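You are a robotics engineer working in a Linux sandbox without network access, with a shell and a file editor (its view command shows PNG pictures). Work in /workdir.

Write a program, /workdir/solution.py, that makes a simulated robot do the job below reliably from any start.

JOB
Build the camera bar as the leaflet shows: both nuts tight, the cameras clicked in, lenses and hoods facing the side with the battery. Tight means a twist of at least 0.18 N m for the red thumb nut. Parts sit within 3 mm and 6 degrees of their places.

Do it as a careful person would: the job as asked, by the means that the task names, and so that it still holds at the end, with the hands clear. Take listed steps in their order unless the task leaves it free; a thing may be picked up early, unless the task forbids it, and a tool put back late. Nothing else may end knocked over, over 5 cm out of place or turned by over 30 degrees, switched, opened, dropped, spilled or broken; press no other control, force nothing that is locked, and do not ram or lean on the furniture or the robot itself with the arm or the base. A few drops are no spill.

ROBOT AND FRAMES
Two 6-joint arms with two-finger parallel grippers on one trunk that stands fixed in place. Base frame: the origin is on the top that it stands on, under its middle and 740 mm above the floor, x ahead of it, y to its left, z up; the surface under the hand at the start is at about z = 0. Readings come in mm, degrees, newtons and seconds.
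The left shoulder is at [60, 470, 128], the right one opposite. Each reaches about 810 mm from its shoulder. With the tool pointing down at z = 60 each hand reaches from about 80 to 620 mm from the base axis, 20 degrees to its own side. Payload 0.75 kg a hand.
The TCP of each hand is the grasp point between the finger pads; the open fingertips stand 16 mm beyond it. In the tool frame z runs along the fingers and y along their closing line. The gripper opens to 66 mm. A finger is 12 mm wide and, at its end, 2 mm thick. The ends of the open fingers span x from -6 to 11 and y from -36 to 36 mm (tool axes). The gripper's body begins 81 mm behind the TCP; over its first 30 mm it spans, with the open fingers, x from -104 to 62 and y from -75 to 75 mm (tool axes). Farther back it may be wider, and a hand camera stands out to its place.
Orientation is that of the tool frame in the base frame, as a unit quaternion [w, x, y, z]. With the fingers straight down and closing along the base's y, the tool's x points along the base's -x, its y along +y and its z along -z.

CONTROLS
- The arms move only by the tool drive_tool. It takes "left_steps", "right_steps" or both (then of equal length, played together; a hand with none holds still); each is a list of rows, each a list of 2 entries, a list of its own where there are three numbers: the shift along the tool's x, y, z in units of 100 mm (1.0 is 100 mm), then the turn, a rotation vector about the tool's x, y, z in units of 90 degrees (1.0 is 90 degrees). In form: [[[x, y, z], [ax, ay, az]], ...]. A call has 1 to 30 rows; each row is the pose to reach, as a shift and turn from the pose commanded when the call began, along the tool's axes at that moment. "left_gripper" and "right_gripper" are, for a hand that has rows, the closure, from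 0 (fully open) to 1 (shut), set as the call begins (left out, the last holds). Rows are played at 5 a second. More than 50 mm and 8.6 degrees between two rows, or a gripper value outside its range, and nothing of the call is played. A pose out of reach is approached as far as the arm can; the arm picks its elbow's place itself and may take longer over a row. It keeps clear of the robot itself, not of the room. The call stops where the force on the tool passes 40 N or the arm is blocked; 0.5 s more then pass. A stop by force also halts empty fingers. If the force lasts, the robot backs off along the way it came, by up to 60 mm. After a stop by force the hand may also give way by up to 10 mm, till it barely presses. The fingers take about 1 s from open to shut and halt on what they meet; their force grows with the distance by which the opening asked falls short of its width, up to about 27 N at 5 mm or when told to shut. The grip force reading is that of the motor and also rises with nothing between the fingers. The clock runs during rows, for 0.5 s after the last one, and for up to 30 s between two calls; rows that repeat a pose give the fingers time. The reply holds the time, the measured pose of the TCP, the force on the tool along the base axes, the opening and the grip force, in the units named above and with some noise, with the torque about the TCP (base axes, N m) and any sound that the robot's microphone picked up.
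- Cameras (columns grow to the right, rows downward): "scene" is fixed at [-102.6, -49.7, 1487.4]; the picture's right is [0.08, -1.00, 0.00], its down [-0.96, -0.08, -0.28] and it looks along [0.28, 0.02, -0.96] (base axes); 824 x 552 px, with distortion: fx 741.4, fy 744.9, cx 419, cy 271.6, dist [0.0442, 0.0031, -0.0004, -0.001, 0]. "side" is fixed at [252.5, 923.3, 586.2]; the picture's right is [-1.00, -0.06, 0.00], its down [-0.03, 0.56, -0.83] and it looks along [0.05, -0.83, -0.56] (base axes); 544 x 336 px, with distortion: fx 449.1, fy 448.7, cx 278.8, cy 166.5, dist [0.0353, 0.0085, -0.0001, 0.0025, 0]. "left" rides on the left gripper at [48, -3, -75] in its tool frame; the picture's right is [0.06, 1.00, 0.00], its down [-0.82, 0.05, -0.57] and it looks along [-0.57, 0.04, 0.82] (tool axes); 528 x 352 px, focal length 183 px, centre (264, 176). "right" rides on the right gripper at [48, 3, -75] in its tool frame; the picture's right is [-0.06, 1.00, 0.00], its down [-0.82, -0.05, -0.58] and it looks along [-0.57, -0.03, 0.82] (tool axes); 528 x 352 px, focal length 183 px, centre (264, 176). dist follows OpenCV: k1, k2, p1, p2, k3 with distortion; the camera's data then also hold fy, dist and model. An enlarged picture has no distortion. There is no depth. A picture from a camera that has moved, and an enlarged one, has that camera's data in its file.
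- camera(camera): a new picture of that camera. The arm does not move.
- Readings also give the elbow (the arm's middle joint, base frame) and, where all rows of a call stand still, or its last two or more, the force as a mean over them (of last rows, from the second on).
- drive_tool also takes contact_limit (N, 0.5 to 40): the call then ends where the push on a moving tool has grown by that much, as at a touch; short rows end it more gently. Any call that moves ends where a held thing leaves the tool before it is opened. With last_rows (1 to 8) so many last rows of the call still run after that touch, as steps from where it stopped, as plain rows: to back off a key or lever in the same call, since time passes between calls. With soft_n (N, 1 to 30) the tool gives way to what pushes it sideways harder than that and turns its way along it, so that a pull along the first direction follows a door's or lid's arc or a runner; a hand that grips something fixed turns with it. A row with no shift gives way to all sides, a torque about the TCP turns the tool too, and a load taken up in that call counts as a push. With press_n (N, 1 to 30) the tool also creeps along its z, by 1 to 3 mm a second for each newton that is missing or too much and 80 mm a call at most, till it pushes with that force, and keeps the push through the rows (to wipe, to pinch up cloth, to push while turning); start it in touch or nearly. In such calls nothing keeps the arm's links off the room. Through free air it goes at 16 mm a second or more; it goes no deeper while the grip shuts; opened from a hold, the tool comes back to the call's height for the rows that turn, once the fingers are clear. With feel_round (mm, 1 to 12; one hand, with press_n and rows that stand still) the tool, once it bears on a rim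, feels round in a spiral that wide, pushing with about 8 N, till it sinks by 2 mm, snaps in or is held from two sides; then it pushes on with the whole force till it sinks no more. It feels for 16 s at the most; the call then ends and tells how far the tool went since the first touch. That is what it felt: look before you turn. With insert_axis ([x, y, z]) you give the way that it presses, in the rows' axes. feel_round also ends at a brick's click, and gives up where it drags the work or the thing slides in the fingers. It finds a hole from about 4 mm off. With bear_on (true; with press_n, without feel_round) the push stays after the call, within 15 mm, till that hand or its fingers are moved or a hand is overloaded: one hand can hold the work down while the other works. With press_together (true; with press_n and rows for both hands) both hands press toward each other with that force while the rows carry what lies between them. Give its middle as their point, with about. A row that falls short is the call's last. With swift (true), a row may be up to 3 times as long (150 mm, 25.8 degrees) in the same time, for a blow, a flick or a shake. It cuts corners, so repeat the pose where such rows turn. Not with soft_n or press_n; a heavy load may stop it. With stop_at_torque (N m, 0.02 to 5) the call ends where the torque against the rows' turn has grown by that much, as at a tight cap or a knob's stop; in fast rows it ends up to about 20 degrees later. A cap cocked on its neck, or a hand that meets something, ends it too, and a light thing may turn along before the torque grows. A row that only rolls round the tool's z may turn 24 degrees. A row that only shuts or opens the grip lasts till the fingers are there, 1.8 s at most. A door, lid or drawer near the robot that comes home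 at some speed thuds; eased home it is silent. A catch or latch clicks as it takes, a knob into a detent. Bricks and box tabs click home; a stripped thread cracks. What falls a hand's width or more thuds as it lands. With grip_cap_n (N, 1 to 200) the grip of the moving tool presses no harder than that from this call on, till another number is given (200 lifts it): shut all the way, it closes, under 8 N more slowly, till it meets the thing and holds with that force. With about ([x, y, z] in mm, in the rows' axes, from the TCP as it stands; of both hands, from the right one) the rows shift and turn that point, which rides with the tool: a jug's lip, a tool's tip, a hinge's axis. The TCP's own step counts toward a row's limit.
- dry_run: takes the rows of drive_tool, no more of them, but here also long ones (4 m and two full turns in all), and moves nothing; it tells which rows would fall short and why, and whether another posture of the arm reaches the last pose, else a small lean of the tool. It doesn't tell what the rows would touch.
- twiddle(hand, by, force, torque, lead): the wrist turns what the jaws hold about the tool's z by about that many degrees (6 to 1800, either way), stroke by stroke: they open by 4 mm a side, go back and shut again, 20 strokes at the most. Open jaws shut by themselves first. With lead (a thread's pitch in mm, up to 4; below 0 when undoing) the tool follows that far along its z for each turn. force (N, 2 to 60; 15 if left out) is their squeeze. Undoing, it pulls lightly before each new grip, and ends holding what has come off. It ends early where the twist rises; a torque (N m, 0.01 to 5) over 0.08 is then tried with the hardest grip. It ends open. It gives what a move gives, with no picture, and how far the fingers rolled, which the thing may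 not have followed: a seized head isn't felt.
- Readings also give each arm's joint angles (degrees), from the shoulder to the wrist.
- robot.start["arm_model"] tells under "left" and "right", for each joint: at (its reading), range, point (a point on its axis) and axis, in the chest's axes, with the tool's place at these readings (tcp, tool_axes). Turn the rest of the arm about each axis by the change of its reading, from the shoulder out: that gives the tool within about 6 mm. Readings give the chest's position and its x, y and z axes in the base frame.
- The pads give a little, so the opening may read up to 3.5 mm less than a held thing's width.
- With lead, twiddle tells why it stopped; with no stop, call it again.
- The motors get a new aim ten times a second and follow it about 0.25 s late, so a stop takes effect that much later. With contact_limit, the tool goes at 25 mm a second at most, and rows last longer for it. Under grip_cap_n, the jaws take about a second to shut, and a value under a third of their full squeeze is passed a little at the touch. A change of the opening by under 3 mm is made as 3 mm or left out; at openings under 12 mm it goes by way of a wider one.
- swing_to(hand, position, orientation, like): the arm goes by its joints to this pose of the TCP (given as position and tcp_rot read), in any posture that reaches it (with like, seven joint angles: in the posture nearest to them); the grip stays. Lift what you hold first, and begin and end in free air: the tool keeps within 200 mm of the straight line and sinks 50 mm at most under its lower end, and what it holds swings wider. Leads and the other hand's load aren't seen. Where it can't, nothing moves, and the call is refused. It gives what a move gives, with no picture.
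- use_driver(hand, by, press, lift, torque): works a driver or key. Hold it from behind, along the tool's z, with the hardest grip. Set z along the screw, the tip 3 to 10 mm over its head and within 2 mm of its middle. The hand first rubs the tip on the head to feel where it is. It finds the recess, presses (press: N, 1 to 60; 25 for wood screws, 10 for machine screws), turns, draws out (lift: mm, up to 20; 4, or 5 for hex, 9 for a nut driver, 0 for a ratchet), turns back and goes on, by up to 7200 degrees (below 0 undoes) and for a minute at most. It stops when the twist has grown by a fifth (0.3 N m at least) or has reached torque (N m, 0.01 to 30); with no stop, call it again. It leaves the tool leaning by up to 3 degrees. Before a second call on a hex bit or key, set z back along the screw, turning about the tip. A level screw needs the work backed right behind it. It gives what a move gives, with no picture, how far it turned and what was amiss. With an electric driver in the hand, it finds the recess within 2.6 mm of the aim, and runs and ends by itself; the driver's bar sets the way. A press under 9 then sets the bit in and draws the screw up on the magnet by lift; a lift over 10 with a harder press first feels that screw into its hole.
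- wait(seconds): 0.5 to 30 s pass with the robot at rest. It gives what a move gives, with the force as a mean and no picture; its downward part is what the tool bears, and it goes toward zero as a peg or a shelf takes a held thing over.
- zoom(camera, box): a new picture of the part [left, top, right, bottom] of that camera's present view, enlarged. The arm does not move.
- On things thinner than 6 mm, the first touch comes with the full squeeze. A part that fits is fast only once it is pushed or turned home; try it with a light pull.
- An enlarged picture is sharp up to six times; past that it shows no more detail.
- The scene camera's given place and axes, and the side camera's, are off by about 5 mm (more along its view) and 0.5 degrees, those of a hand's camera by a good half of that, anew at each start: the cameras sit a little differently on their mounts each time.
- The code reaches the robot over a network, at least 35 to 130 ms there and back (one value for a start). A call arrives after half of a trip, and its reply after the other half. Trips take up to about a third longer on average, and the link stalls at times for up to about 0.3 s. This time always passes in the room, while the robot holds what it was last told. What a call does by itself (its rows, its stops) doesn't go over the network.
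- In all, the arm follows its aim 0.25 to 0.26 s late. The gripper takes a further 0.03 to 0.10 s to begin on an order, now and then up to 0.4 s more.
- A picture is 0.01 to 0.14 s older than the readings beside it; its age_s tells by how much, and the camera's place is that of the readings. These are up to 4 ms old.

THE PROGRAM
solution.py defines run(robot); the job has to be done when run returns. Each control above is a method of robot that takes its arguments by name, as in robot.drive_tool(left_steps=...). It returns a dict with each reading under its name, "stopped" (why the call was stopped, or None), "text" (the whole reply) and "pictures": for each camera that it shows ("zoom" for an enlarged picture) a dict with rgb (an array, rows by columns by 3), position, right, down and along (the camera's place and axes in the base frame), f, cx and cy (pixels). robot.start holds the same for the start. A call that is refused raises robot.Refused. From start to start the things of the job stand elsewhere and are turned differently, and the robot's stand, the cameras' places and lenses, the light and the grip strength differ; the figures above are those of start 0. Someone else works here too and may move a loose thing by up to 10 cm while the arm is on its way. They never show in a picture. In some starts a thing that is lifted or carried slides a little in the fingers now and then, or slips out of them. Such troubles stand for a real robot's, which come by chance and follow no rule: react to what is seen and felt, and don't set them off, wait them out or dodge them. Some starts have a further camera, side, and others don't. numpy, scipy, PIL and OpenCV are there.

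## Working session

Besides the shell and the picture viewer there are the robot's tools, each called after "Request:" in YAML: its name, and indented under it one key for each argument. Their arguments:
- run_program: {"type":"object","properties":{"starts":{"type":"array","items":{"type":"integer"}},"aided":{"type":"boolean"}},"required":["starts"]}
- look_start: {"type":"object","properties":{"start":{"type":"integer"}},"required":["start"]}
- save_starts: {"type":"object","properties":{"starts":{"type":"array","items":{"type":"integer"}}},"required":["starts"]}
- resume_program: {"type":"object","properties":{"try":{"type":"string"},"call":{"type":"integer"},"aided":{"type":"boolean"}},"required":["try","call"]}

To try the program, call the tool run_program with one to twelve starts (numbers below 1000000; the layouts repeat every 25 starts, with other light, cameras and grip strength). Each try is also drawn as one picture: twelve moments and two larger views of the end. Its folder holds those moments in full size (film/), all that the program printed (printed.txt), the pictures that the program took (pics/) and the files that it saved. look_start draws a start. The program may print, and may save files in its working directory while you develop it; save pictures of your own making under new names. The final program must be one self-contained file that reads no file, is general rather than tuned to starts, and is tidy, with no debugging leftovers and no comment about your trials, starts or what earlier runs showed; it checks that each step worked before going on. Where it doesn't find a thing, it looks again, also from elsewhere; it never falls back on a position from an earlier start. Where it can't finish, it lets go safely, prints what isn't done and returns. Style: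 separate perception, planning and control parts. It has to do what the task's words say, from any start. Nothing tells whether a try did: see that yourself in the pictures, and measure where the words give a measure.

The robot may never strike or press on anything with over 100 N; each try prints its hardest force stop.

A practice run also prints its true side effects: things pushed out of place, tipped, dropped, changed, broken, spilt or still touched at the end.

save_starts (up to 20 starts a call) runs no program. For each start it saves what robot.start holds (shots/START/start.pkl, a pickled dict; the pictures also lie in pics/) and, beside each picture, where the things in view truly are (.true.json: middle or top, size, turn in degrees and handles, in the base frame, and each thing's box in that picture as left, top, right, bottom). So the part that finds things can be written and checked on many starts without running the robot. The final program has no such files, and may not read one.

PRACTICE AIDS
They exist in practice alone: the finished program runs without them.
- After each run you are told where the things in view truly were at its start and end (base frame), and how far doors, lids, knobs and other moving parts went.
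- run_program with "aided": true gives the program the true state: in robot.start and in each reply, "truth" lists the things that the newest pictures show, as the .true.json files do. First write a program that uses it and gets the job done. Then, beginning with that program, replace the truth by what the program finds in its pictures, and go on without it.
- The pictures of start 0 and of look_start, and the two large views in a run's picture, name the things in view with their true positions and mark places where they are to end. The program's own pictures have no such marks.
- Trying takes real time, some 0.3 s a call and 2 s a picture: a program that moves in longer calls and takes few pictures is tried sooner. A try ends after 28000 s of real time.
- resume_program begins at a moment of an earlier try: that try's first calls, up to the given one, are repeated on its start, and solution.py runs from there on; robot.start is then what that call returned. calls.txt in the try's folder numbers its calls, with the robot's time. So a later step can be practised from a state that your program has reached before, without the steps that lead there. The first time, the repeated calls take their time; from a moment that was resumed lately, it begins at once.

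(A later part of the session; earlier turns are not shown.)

Request:
run_program:
  starts: [9,11,31,35,26,28,30,32,50,59]

```text
start 9: the program ran to its end; ended at 1877 s after 1015 calls; force stops 0; side effects: none; picture: runs/041_start9/film.png
truly, at the start (base frame, mm): camera bar foot middle [243.0, 49.0, 20.0], turned -173.0 degrees; upright middle [340.0, 415.0, 67.0], turned -90.0 degrees; upright middle [340.0, 350.0, 67.0], turned -90.0 degrees; camera rail middle [412.0, 315.0, 15.0], turned -90.0 degrees; camera cradle middle [291.0, -214.0, 14.0], turned 92.0 degrees; sun hood middle [220.0, -524.0, 14.0], turned 99.0 degrees; camera cradle middle [398.0, -236.0, 14.0], turned -115.0 degrees; sun hood middle [348.0, -355.0, 18.0], turned 59.0 degrees; camera cradle middle [281.0, -380.0, 14.0], turned 89.0 degrees; sun hood middle [111.0, -291.0, 14.0], turned 24.0 degrees; bar battery middle [264.0, 377.0, 36.0], turned -111.0 degrees; green recorder middle [203.0, 250.0, 18.0], turned -92.0 degrees; red thumb nut middle [280.0, 270.0, 12.0], turned 17.0 degrees; red thumb nut middle [326.0, 519.0, 8.0], turned -85.0 degrees; bar camera middle [537.0, -347.0, 14.0], turned 118.0 degrees; bar camera middle [516.0, -257.0, 14.0], turned 60.0 degrees
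truly, at the end (base frame, mm): camera bar foot middle [242.0, 50.0, 20.0], turned -172.0 degrees; upright middle [192.0, 7.0, 77.0], turned 6.0 degrees; upright middle [303.0, 22.0, 77.0], turned -174.0 degrees; camera rail middle [248.0, 14.0, 124.0], turned -172.0 degrees; camera cradle middle [357.0, 30.0, 136.0], turned -172.0 degrees; sun hood middle [356.0, 36.0, 189.0], turned -173.0 degrees; camera cradle middle [248.0, 14.0, 136.0], turned -174.0 degrees; sun hood middle [246.0, 21.0, 189.0], turned -174.0 degrees; camera cradle middle [139.0, -1.0, 136.0], turned -172.0 degrees; sun hood middle [138.0, 6.0, 189.0], turned -172.0 degrees; bar battery middle [297.0, 89.0, 46.0], turned -82.0 degrees; green recorder middle [179.0, 70.0, 28.0], turned -172.0 degrees; red thumb nut middle [303.0, 22.0, 133.0], turned -144.0 degrees; red thumb nut middle [192.0, 7.0, 133.0], turned 132.0 degrees; bar camera middle [139.0, -1.0, 168.0], turned -172.0 degrees; bar camera middle [248.0, 14.0, 168.0], turned -174.0 degrees
Trying again: the right hand was stopped (stopped in row 10 (right hand): the held thing left the tool; the commanded pose is now the measured one).
Trying again: the battery does not sit right.

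start 11: the program ran to its end; ended at 2139 s after 1216 calls; force stops 0; side effects: none; picture: runs/041_start11/film.png
truly, at the start (base frame, mm): camera bar foot middle [333.0, -44.0, 20.0], turned -94.0 degrees; upright middle [390.0, 365.0, 67.0], turned -90.0 degrees; upright middle [390.0, 300.0, 67.0], turned -90.0 degrees; camera rail middle [462.0, 265.0, 15.0], turned -90.0 degrees; camera cradle middle [284.0, -573.0, 10.0], turned 63.0 degrees; sun hood middle [439.0, -234.0, 18.0], turned 173.0 degrees; camera cradle middle [188.0, -360.0, 10.0], turned 119.0 degrees; sun hood middle [365.0, -345.0, 18.0], turned -90.0 degrees; camera cradle middle [450.0, -547.0, 10.0], turned 28.0 degrees; sun hood middle [437.0, -417.0, 18.0], turned -85.0 degrees; bar battery middle [555.0, 356.0, 32.0], turned -103.0 degrees; green recorder middle [454.0, -119.0, 14.0], turned -92.0 degrees; red thumb nut middle [320.0, 284.0, 12.0], turned 6.0 degrees; red thumb nut middle [313.0, 358.0, 12.0], turned 135.0 degrees; bar camera middle [259.0, -270.0, 18.0], turned -173.0 degrees; bar camera middle [439.0, -324.0, 18.0], turned 177.0 degrees
truly, at the end (base frame, mm): camera bar foot middle [333.0, -44.0, 20.0], turned -94.0 degrees; upright middle [366.0, -103.0, 77.0], turned 85.0 degrees; upright middle [373.0, 9.0, 77.0], turned 175.0 degrees; camera rail middle [369.0, -47.0, 124.0], turned -94.0 degrees; camera cradle middle [369.0, -47.0, 136.0], turned 86.0 degrees; sun hood middle [368.0, 65.0, 189.0], turned -94.0 degrees; camera cradle middle [362.0, -156.0, 136.0], turned -94.0 degrees; sun hood middle [354.0, -156.0, 189.0], turned -94.0 degrees; camera cradle middle [376.0, 63.0, 136.0], turned -94.0 degrees; sun hood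 middle [362.0, -46.0, 189.0], turned -95.0 degrees; bar battery middle [307.0, 18.0, 46.0], turned -4.0 degrees; green recorder middle [301.0, -102.0, 28.0], turned 86.0 degrees; red thumb nut middle [366.0, -103.0, 133.0], turned -75.0 degrees; red thumb nut middle [373.0, 9.0, 133.0], turned 106.0 degrees; bar camera middle [376.0, 63.0, 168.0], turned -94.0 degrees; bar camera middle [369.0, -47.0, 168.0], turned -94.0 degrees
Trying again: the recorder does not sit right.
Trying again: the battery does not sit right.

start 31: the program ran to its end; ended at 2388 s after 1269 calls; force stops 0; side effects: none; picture: runs/041_start31/film.png
truly, at the start (base frame, mm): camera bar foot middle [289.0, 34.0, 20.0], turned -19.0 degrees; upright middle [390.0, 415.0, 67.0], turned -90.0 degrees; upright middle [390.0, 350.0, 67.0], turned -90.0 degrees; camera rail middle [462.0, 315.0, 15.0], turned -90.0 degrees; camera cradle middle [442.0, -388.0, 14.0], turned 81.0 degrees; sun hood middle [360.0, -215.0, 18.0], turned 116.0 degrees; camera cradle middle [87.0, -180.0, 10.0], turned 31.0 degrees; sun hood middle [365.0, -295.0, 18.0], turned -90.0 degrees; camera cradle middle [66.0, -280.0, 10.0], turned 92.0 degrees; sun hood middle [264.0, -349.0, 18.0], turned -155.0 degrees; bar battery middle [133.0, 305.0, 32.0], turned -40.0 degrees; green recorder middle [282.0, 269.0, 18.0], turned -141.0 degrees; red thumb nut middle [390.0, 275.0, 12.0], turned -90.0 degrees; red thumb nut middle [346.0, 425.0, 12.0], turned 64.0 degrees; bar camera middle [276.0, -193.0, 18.0], turned -177.0 degrees; bar camera middle [370.0, -114.0, 14.0], turned 91.0 degrees
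truly, at the end (base frame, mm): camera bar foot middle [289.0, 34.0, 20.0], turned -19.0 degrees; upright middle [248.0, 86.0, 77.0], turned 69.0 degrees; upright middle [353.0, 49.0, 77.0], turned 159.0 degrees; camera rail middle [300.0, 68.0, 124.0], turned 161.0 degrees; camera cradle middle [300.0, 68.0, 136.0], turned -19.0 degrees; sun hood middle [297.0, 61.0, 189.0], turned -19.0 degrees; camera cradle middle [196.0, 104.0, 136.0], turned -19.0 degrees; sun hood middle [402.0, 25.0, 189.0], turned -19.0 degrees; camera cradle middle [404.0, 33.0, 136.0], turned -19.0 degrees; sun hood middle [193.0, 97.0, 189.0], turned -19.0 degrees; bar battery middle [221.0, 25.0, 46.0], turned 71.0 degrees; green recorder middle [335.0, -13.0, 28.0], turned -19.0 degrees; red thumb nut middle [248.0, 86.0, 133.0], turned 14.0 degrees; red thumb nut middle [353.0, 49.0, 133.0], turned 132.0 degrees; bar camera middle [196.0, 104.0, 168.0], turned -19.0 degrees; bar camera middle [404.0, 33.0, 168.0], turned -19.0 degrees
Trying again: the nut has slid in the hand.
Trying again: the nut could not be used as it was held.
Trying again: the cradle is not where it was.
Trying again: the right arm was stopped on its way (stopped in row 5 (right hand): the held thing left the tool; the commanded pose is now the measured one).
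Trying again: the battery does not sit right.

start 35: the program ran to its end; ended at 1943 s after 1089 calls; force stops 0; side effects: none; picture: runs/041_start35/film.png
truly, at the start (base frame, mm): camera bar foot middle [313.0, -44.0, 20.0], turned -89.0 degrees; upright middle [390.0, 365.0, 67.0], turned -90.0 degrees; upright middle [390.0, 300.0, 67.0], turned -90.0 degrees; camera rail middle [462.0, 265.0, 15.0], turned -90.0 degrees; camera cradle middle [448.0, -158.0, 10.0], turned 16.0 degrees; sun hood middle [147.0, -34.0, 14.0], turned -58.0 degrees; camera cradle middle [534.0, -422.0, 10.0], turned 28.0 degrees; sun hood middle [365.0, -345.0, 18.0], turned -90.0 degrees; camera cradle middle [50.0, -163.0, 10.0], turned -118.0 degrees; sun hood middle [273.0, -306.0, 18.0], turned -51.0 degrees; bar battery middle [596.0, 244.0, 32.0], turned 171.0 degrees; green recorder middle [308.0, 205.0, 18.0], turned 157.0 degrees; red thumb nut middle [319.0, 312.0, 12.0], turned 21.0 degrees; red thumb nut middle [457.0, 4.0, 8.0], turned 40.0 degrees; bar camera middle [388.0, -241.0, 18.0], turned -102.0 degrees; bar camera middle [455.0, -383.0, 18.0], turned 114.0 degrees
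truly, at the end (base frame, mm): camera bar foot middle [313.0, -44.0, 20.0], turned -89.0 degrees; upright middle [350.0, -100.0, 77.0], turned -180.0 degrees; upright middle [348.0, 12.0, 77.0], turned -180.0 degrees; camera rail middle [350.0, -44.0, 124.0], turned -89.0 degrees; camera cradle middle [350.0, -44.0, 136.0], turned 90.0 degrees; sun hood middle [341.0, 67.0, 189.0], turned -89.0 degrees; camera cradle middle [351.0, -153.0, 136.0], turned -89.0 degrees; sun hood middle [343.0, -153.0, 189.0], turned -89.0 degrees; camera cradle middle [348.0, 67.0, 136.0], turned 91.0 degrees; sun hood middle [342.0, -44.0, 189.0], turned -89.0 degrees; bar battery middle [281.0, 15.0, 46.0], turned 1.0 degrees; green recorder middle [285.0, -105.0, 28.0], turned 91.0 degrees; red thumb nut middle [348.0, 12.0, 133.0], turned -85.0 degrees; red thumb nut middle [350.0, -100.0, 133.0], turned -165.0 degrees; bar camera middle [348.0, 67.0, 168.0], turned -89.0 degrees; bar camera middle [350.0, -44.0, 168.0], turned -89.0 degrees
Trying again: the camera is not where it was.
Trying again: the battery does not sit right.

start 26: the program ran to its end; ended at 2263 s after 1309 calls; force stops 0; side effects: none; picture: runs/041_start26/film.png
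truly, at the start (base frame, mm): camera bar foot middle [280.0, 21.0, 20.0], turned -88.0 degrees; upright middle [340.0, 415.0, 67.0], turned -90.0 degrees; upright middle [340.0, 350.0, 67.0], turned -90.0 degrees; camera rail middle [412.0, 315.0, 15.0], turned -90.0 degrees; camera cradle middle [396.0, -383.0, 14.0], turned -69.0 degrees; sun hood middle [408.0, 0.0, 14.0], turned -140.0 degrees; camera cradle middle [54.0, -187.0, 10.0], turned 61.0 degrees; sun hood middle [265.0, -296.0, 18.0], turned 121.0 degrees; camera cradle middle [491.0, -317.0, 10.0], turned 124.0 degrees; sun hood middle [225.0, -384.0, 18.0], turned 116.0 degrees; bar battery middle [362.0, 540.0, 32.0], turned -123.0 degrees; green recorder middle [238.0, 335.0, 18.0], turned 66.0 degrees; red thumb nut middle [337.0, 296.0, 12.0], turned 94.0 degrees; red thumb nut middle [155.0, 262.0, 8.0], turned 159.0 degrees; bar camera middle [329.0, -392.0, 18.0], turned -103.0 degrees; bar camera middle [595.0, -303.0, 14.0], turned 100.0 degrees
truly, at the end (base frame, mm): camera bar foot middle [280.0, 21.0, 20.0], turned -88.0 degrees; upright middle [318.0, -34.0, 77.0], turned -90.0 degrees; upright middle [314.0, 78.0, 77.0], turned 91.0 degrees; camera rail middle [316.0, 22.0, 124.0], turned 92.0 degrees; camera cradle middle [320.0, -88.0, 136.0], turned -88.0 degrees; sun hood middle [304.0, 131.0, 189.0], turned -89.0 degrees; camera cradle middle [312.0, 132.0, 136.0], turned 92.0 degrees; sun hood middle [308.0, 23.0, 189.0], turned -88.0 degrees; camera cradle middle [316.0, 22.0, 136.0], turned -88.0 degrees; sun hood middle [313.0, -88.0, 189.0], turned -88.0 degrees; bar battery middle [247.0, 80.0, 46.0], turned 2.0 degrees; green recorder middle [253.0, -39.0, 28.0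], turned -88.0 degrees; red thumb nut middle [314.0, 78.0, 133.0], turned 137.0 degrees; red thumb nut middle [318.0, -34.0, 133.0], turned 77.0 degrees; bar camera middle [316.0, 22.0, 168.0], turned -88.0 degrees; bar camera middle [320.0, -88.0, 168.0], turned -88.0 degrees
Trying again: the nut does not go in.
Trying again: the fingers did not shut on the nut.
Trying again: the battery does not sit right.

start 28: the program ran to its end; ended at 1839 s after 1067 calls; force stops 0; side effects: none; picture: runs/041_start28/film.png
truly, at the start (base frame, mm): camera bar foot middle [316.0, -76.0, 20.0], turned -172.0 degrees; upright middle [390.0, 365.0, 67.0], turned -90.0 degrees; upright middle [390.0, 300.0, 67.0], turned -90.0 degrees; camera rail middle [462.0, 265.0, 15.0], turned -90.0 degrees; camera cradle middle [126.0, 46.0, 10.0], turned -82.0 degrees; sun hood middle [163.0, -299.0, 14.0], turned 107.0 degrees; camera cradle middle [435.0, -457.0, 14.0], turned -168.0 degrees; sun hood middle [365.0, -345.0, 18.0], turned -90.0 degrees; camera cradle middle [73.0, -250.0, 10.0], turned -146.0 degrees; sun hood middle [271.0, -358.0, 18.0], turned 166.0 degrees; bar battery middle [287.0, 370.0, 36.0], turned -106.0 degrees; green recorder middle [256.0, 204.0, 18.0], turned -92.0 degrees; red thumb nut middle [355.0, 213.0, 12.0], turned -161.0 degrees; red thumb nut middle [214.0, 452.0, 8.0], turned -39.0 degrees; bar camera middle [560.0, -419.0, 14.0], turned -134.0 degrees; bar camera middle [454.0, -309.0, 18.0], turned -21.0 degrees
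truly, at the end (base frame, mm): camera bar foot middle [316.0, -76.0, 20.0], turned -172.0 degrees; upright middle [377.0, -104.0, 77.0], turned -84.0 degrees; upright middle [266.0, -120.0, 77.0], turned -174.0 degrees; camera rail middle [322.0, -112.0, 124.0], turned -172.0 degrees; camera cradle middle [431.0, -97.0, 136.0], turned -173.0 degrees; sun hood middle [211.0, -119.0, 189.0], turned -172.0 degrees; camera cradle middle [213.0, -127.0, 136.0], turned -172.0 degrees; sun hood middle [431.0, -90.0, 189.0], turned -173.0 degrees; camera cradle middle [322.0, -112.0, 136.0], turned -172.0 degrees; sun hood middle [320.0, -105.0, 189.0], turned -172.0 degrees; bar battery middle [371.0, -38.0, 46.0], turned -82.0 degrees; green recorder middle [253.0, -57.0, 28.0], turned 8.0 degrees; red thumb nut middle [377.0, -104.0, 133.0], turned 158.0 degrees; red thumb nut middle [266.0, -120.0, 133.0], turned -35.0 degrees; bar camera middle [322.0, -112.0, 168.0], turned -172.0 degrees; bar camera middle [431.0, -97.0, 168.0], turned -173.0 degrees
Trying again: the nut is not where it was.
Trying again: the battery does not sit right.

start 30: the program ran to its end; ended at 3036 s after 1619 calls; force stops 0; side effects: none; picture: runs/041_start30/film.png
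truly, at the start (base frame, mm): camera bar foot middle [321.0, -50.0, 20.0], turned -93.0 degrees; upright middle [352.0, 346.0, 67.0], turned -88.0 degrees; upright middle [354.0, 281.0, 67.0], turned -88.0 degrees; camera rail middle [428.0, 249.0, 15.0], turned -88.0 degrees; camera cradle middle [186.0, -323.0, 10.0], turned -54.0 degrees; sun hood middle [183.0, -107.0, 14.0], turned 115.0 degrees; camera cradle middle [71.0, -199.0, 10.0], turned 81.0 degrees; sun hood middle [385.0, -347.0, 18.0], turned 3.0 degrees; camera cradle middle [396.0, -550.0, 10.0], turned -53.0 degrees; sun hood middle [304.0, -261.0, 18.0], turned 150.0 degrees; bar battery middle [253.0, 312.0, 36.0], turned 2.0 degrees; green recorder middle [290.0, 150.0, 18.0], turned -145.0 degrees; red thumb nut middle [321.0, 239.0, 12.0], turned 109.0 degrees; red thumb nut middle [440.0, -132.0, 8.0], turned 23.0 degrees; bar camera middle [455.0, -253.0, 35.0], turned -90.0 degrees; bar camera middle [456.0, -410.0, 18.0], turned 40.0 degrees
truly, at the end (base frame, mm): camera bar foot middle [321.0, -50.0, 20.0], turned -93.0 degrees; upright middle [360.0, 3.0, 77.0], turned 176.0 degrees; upright middle [353.0, -108.0, 77.0], turned 85.0 degrees; camera rail middle [357.0, -52.0, 124.0], turned 87.0 degrees; camera cradle middle [351.0, -162.0, 136.0], turned 86.0 degrees; sun hood middle [355.0, 59.0, 189.0], turned -93.0 degrees; camera cradle middle [363.0, 58.0, 136.0], turned -93.0 degrees; sun hood middle [349.0, -52.0, 189.0], turned -93.0 degrees; camera cradle middle [357.0, -52.0, 136.0], turned -93.0 degrees; sun hood middle [344.0, -161.0, 189.0], turned -94.0 degrees; bar battery middle [294.0, 12.0, 46.0], turned -3.0 degrees; green recorder middle [289.0, -108.0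, 28.0], turned -93.0 degrees; red thumb nut middle [360.0, 3.0, 133.0], turned -53.0 degrees; red thumb nut middle [353.0, -108.0, 133.0], turned 56.0 degrees; bar camera middle [363.0, 58.0, 168.0], turned -93.0 degrees; bar camera middle [357.0, -52.0, 168.0], turned -93.0 degrees
Trying again: the nut does not go in.
Trying again: the nut does not go in.
Trying again: the nut is not where it was.
Trying again: the nut does not go in.
Trying again: the nut does not go in.
Trying again: the nut does not go in.
Trying again: the battery does not sit right.

start 32: the program ran to its end; ended at 1955 s after 1082 calls; force stops 0; side effects: none; picture: runs/041_start32/film.png
truly, at the start (base frame, mm): camera bar foot middle [335.0, 10.0, 20.0], turned -90.0 degrees; upright middle [370.0, 431.0, 67.0], turned -87.0 degrees; upright middle [373.0, 366.0, 67.0], turned -87.0 degrees; camera rail middle [447.0, 335.0, 15.0], turned -87.0 degrees; camera cradle middle [56.0, -250.0, 10.0], turned 99.0 degrees; sun hood middle [260.0, -255.0, 18.0], turned -115.0 degrees; camera cradle middle [550.0, -298.0, 10.0], turned 11.0 degrees; sun hood middle [365.0, -295.0, 18.0], turned -90.0 degrees; camera cradle middle [294.0, -357.0, 14.0], turned 5.0 degrees; sun hood middle [669.0, -272.0, 14.0], turned 136.0 degrees; bar battery middle [135.0, 43.0, 32.0], turned 1.0 degrees; green recorder middle [279.0, 255.0, 18.0], turned -87.0 degrees; red thumb nut middle [344.0, 316.0, 12.0], turned -132.0 degrees; red thumb nut middle [441.0, 113.0, 8.0], turned 5.0 degrees; bar camera middle [452.0, 17.0, 14.0], turned 139.0 degrees; bar camera middle [390.0, -526.0, 14.0], turned 88.0 degrees
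truly, at the end (base frame, mm): camera bar foot middle [335.0, 10.0, 20.0], turned -90.0 degrees; upright middle [371.0, 66.0, 77.0], turned -1.0 degrees; upright middle [371.0, -46.0, 77.0], turned -1.0 degrees; camera rail middle [371.0, 10.0, 124.0], turned 91.0 degrees; camera cradle middle [370.0, 120.0, 136.0], turned -90.0 degrees; sun hood middle [363.0, 120.0, 189.0], turned -90.0 degrees; camera cradle middle [371.0, 10.0, 136.0], turned 90.0 degrees; sun hood middle [364.0, 10.0, 189.0], turned -90.0 degrees; camera cradle middle [373.0, -100.0, 136.0], turned 91.0 degrees; sun hood middle [365.0, -100.0, 189.0], turned -90.0 degrees; bar battery middle [304.0, 70.0, 46.0], turned 0.0 degrees; green recorder middle [307.0, -50.0, 28.0], turned -90.0 degrees; red thumb nut middle [371.0, 66.0, 133.0], turned -152.0 degrees; red thumb nut middle [371.0, -46.0, 133.0], turned 103.0 degrees; bar camera middle [370.0, 120.0, 168.0], turned -90.0 degrees; bar camera middle [371.0, 10.0, 168.0], turned -90.0 degrees
Trying again: the battery does not sit right.

start 50: the program ran to its end; ended at 1647 s after 935 calls; force stops 0; side effects: none; picture: runs/041_start50/film.png
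truly, at the start (base frame, mm): camera bar foot middle [366.0, -39.0, 20.0], turned 3.0 degrees; upright middle [390.0, 415.0, 67.0], turned -90.0 degrees; upright middle [390.0, 350.0, 67.0], turned -90.0 degrees; camera rail middle [462.0, 315.0, 15.0], turned -90.0 degrees; camera cradle middle [155.0, -170.0, 10.0], turned -108.0 degrees; sun hood middle [443.0, -368.0, 18.0], turned 163.0 degrees; camera cradle middle [178.0, 39.0, 10.0], turned 30.0 degrees; sun hood middle [365.0, -295.0, 18.0], turned -90.0 degrees; camera cradle middle [261.0, -346.0, 14.0], turned -54.0 degrees; sun hood middle [397.0, -213.0, 18.0], turned 68.0 degrees; bar battery middle [294.0, 369.0, 36.0], turned -87.0 degrees; green recorder middle [54.0, 295.0, 14.0], turned -101.0 degrees; red thumb nut middle [352.0, 271.0, 12.0], turned 79.0 degrees; red thumb nut middle [240.0, 237.0, 12.0], turned -105.0 degrees; bar camera middle [580.0, -296.0, 14.0], turned -4.0 degrees; bar camera middle [187.0, -322.0, 14.0], turned 164.0 degrees
truly, at the end (base frame, mm): camera bar foot middle [368.0, -40.0, 20.0], turned 2.0 degrees; upright middle [422.0, -1.0, 77.0], turned 92.0 degrees; upright middle [311.0, -6.0, 77.0], turned 92.0 degrees; camera rail middle [366.0, -3.0, 124.0], turned 2.0 degrees; camera cradle middle [256.0, -7.0, 136.0], turned -177.0 degrees; sun hood middle [443.0, -368.0, 18.0], turned 163.0 degrees; camera cradle middle [366.0, -2.0, 136.0], turned 2.0 degrees; sun hood middle [365.0, -295.0, 18.0], turned -90.0 degrees; camera cradle middle [476.0, 2.0, 136.0], turned -178.0 degrees; sun hood middle [397.0, -213.0, 18.0], turned 68.0 degrees; bar battery middle [294.0, 369.0, 36.0], turned -87.0 degrees; green recorder middle [54.0, 295.0, 14.0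], turned -101.0 degrees; red thumb nut middle [311.0, -6.0, 133.0], turned 138.0 degrees; red thumb nut middle [422.0, -1.0, 133.0], turned -166.0 degrees; bar camera middle [476.0, 3.0, 169.0], turned 2.0 degrees; bar camera middle [256.0, -7.0, 168.0], turned 2.0 degrees
Trying again: the right hand does not come back.
Trying again: the camera does not click in.
Trying again: the camera does not click in.
Trying again: the camera does not click in.
Trying again: the camera does not click in.
Trying again: the camera does not click in.
Trying again: the camera does not click in.
Trying again: the camera does not click in.
Trying again: the camera does not click in.
Trying again: the camera does not click in.
Stopped: no try has worked. Not built in: camera, hood, hood, hood, recorder, battery.

start 59: the program ran to its end; ended at 1695 s after 914 calls; force stops 0; side effects: none; picture: runs/041_start59/film.png
truly, at the start (base frame, mm): camera bar foot middle [243.0, 49.0, 20.0], turned -173.0 degrees; upright middle [340.0, 415.0, 67.0], turned -90.0 degrees; upright middle [340.0, 350.0, 67.0], turned -90.0 degrees; camera rail middle [412.0, 315.0, 15.0], turned -90.0 degrees; camera cradle middle [291.0, -214.0, 14.0], turned 92.0 degrees; sun hood middle [220.0, -524.0, 14.0], turned 99.0 degrees; camera cradle middle [398.0, -236.0, 14.0], turned -115.0 degrees; sun hood middle [348.0, -355.0, 18.0], turned 59.0 degrees; camera cradle middle [281.0, -380.0, 14.0], turned 89.0 degrees; sun hood middle [111.0, -291.0, 14.0], turned 24.0 degrees; bar battery middle [264.0, 377.0, 36.0], turned -111.0 degrees; green recorder middle [203.0, 250.0, 18.0], turned -92.0 degrees; red thumb nut middle [280.0, 270.0, 12.0], turned 17.0 degrees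; red thumb nut middle [326.0, 519.0, 8.0], turned -85.0 degrees; bar camera middle [537.0, -347.0, 14.0], turned 118.0 degrees; bar camera middle [516.0, -257.0, 14.0], turned 60.0 degrees
truly, at the end (base frame, mm): camera bar foot middle [243.0, 49.0, 20.0], turned -173.0 degrees; upright middle [303.0, 21.0, 77.0], turned -84.0 degrees; upright middle [192.0, 6.0, 77.0], turned 5.0 degrees; camera rail middle [247.0, 13.0, 124.0], turned -172.0 degrees; camera cradle middle [356.0, 28.0, 136.0], turned 8.0 degrees; sun hood middle [245.0, 21.0, 189.0], turned -173.0 degrees; camera cradle middle [247.0, 13.0, 136.0], turned -173.0 degrees; sun hood middle [355.0, 35.0, 189.0], turned -172.0 degrees; camera cradle middle [138.0, -1.0, 136.0], turned 8.0 degrees; sun hood middle [136.0, 6.0, 189.0], turned -172.0 degrees; bar battery middle [298.0, 89.0, 47.0], turned -83.0 degrees; green recorder middle [179.0, 70.0, 28.0], turned 7.0 degrees; red thumb nut middle [192.0, 6.0, 133.0], turned -81.0 degrees; red thumb nut middle [303.0, 21.0, 133.0], turned -43.0 degrees; bar camera middle [138.0, -1.0, 168.0], turned -172.0 degrees; bar camera middle [247.0, 13.0, 168.0], turned -173.0 degrees
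```

```bash
cd /workdir && ls runs | tail -12 && grep -n "MISHAP\|checkpoint" runs/041_start50/log.txt | cut -c1-160 | tail -60
```

```text
039_start9
040_start9
041_start11
041_start26
041_start28
041_start30
041_start31
041_start32
041_start35
041_start50
041_start59
041_start9
70: 108 == checkpoint upright sim 149 s, real 211 s, cpu 22 s
97: 135 MISHAP the right hand does not come back 
116: 152 == checkpoint upright sim 235 s, real 353 s, cpu 45 s
136: 168 == checkpoint over upright sim 267 s, real 380 s, cpu 48 s
157: 189 == checkpoint upright sim 293 s, real 410 s, cpu 50 s
174: 205 == checkpoint over upright sim 321 s, real 437 s, cpu 52 s
197: 227 == checkpoint rail sim 349 s, real 468 s, cpu 54 s
210: 243 == checkpoint over rail sim 378 s, real 493 s, cpu 57 s
236: 266 == checkpoint nut sim 401 s, real 519 s, cpu 60 s
260: 282 == checkpoint over nut sim 442 s, real 568 s, cpu 70 s
311: 369 == checkpoint nut sim 675 s, real 793 s, cpu 73 s
330: 385 == checkpoint over nut sim 703 s, real 820 s, cpu 78 s
412: 539 == checkpoint cradle sim 1079 s, real 1215 s, cpu 81 s
428: 557 == checkpoint over cradle sim 1114 s, real 1248 s, cpu 84 s
459: 577 == checkpoint cradle sim 1138 s, real 1280 s, cpu 87 s
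472: 591 == checkpoint over cradle sim 1162 s, real 1307 s, cpu 90 s
500: 607 == checkpoint cradle sim 1180 s, real 1331 s, cpu 94 s
513: 624 == checkpoint over cradle sim 1211 s, real 1363 s, cpu 95 s
557: 660 == checkpoint camera sim 1266 s, real 1453 s, cpu 98 s
580: 681 == checkpoint over camera sim 1319 s, real 1504 s, cpu 109 s
603: 696 == checkpoint camera sim 1341 s, real 1544 s, cpu 111 s
649: 747 == checkpoint over camera sim 1451 s, real 1651 s, cpu 124 s
673: 763 == checkpoint camera sim 1477 s, real 1696 s, cpu 126 s
718: 812 == checkpoint over camera sim 1578 s, real 1798 s, cpu 135 s
749: 835 MISHAP the camera does not click in 
757: 851 == checkpoint camera sim 1623 s, real 1889 s, cpu 139 s
758: 851 MISHAP the camera does not click in 
765: 863 == checkpoint camera sim 1623 s, real 1901 s, cpu 141 s
766: 863 MISHAP the camera does not click in 
773: 875 == checkpoint camera sim 1623 s, real 1911 s, cpu 143 s
774: 875 MISHAP the camera does not click in 
781: 887 == checkpoint camera sim 1623 s, real 1922 s, cpu 144 s
782: 887 MISHAP the camera does not click in 
789: 899 == checkpoint camera sim 1623 s, real 1932 s, cpu 146 s
790: 899 MISHAP the camera does not click in 
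797: 911 == checkpoint camera sim 1623 s, real 1944 s, cpu 148 s
798: 911 MISHAP the camera does not click in 
805: 923 == checkpoint camera sim 1623 s, real 1954 s, cpu 149 s
806: 923 MISHAP the camera does not click in 
813: 935 == checkpoint camera sim 1623 s, real 1964 s, cpu 151 s
814: 935 MISHAP the camera does not click in 
```

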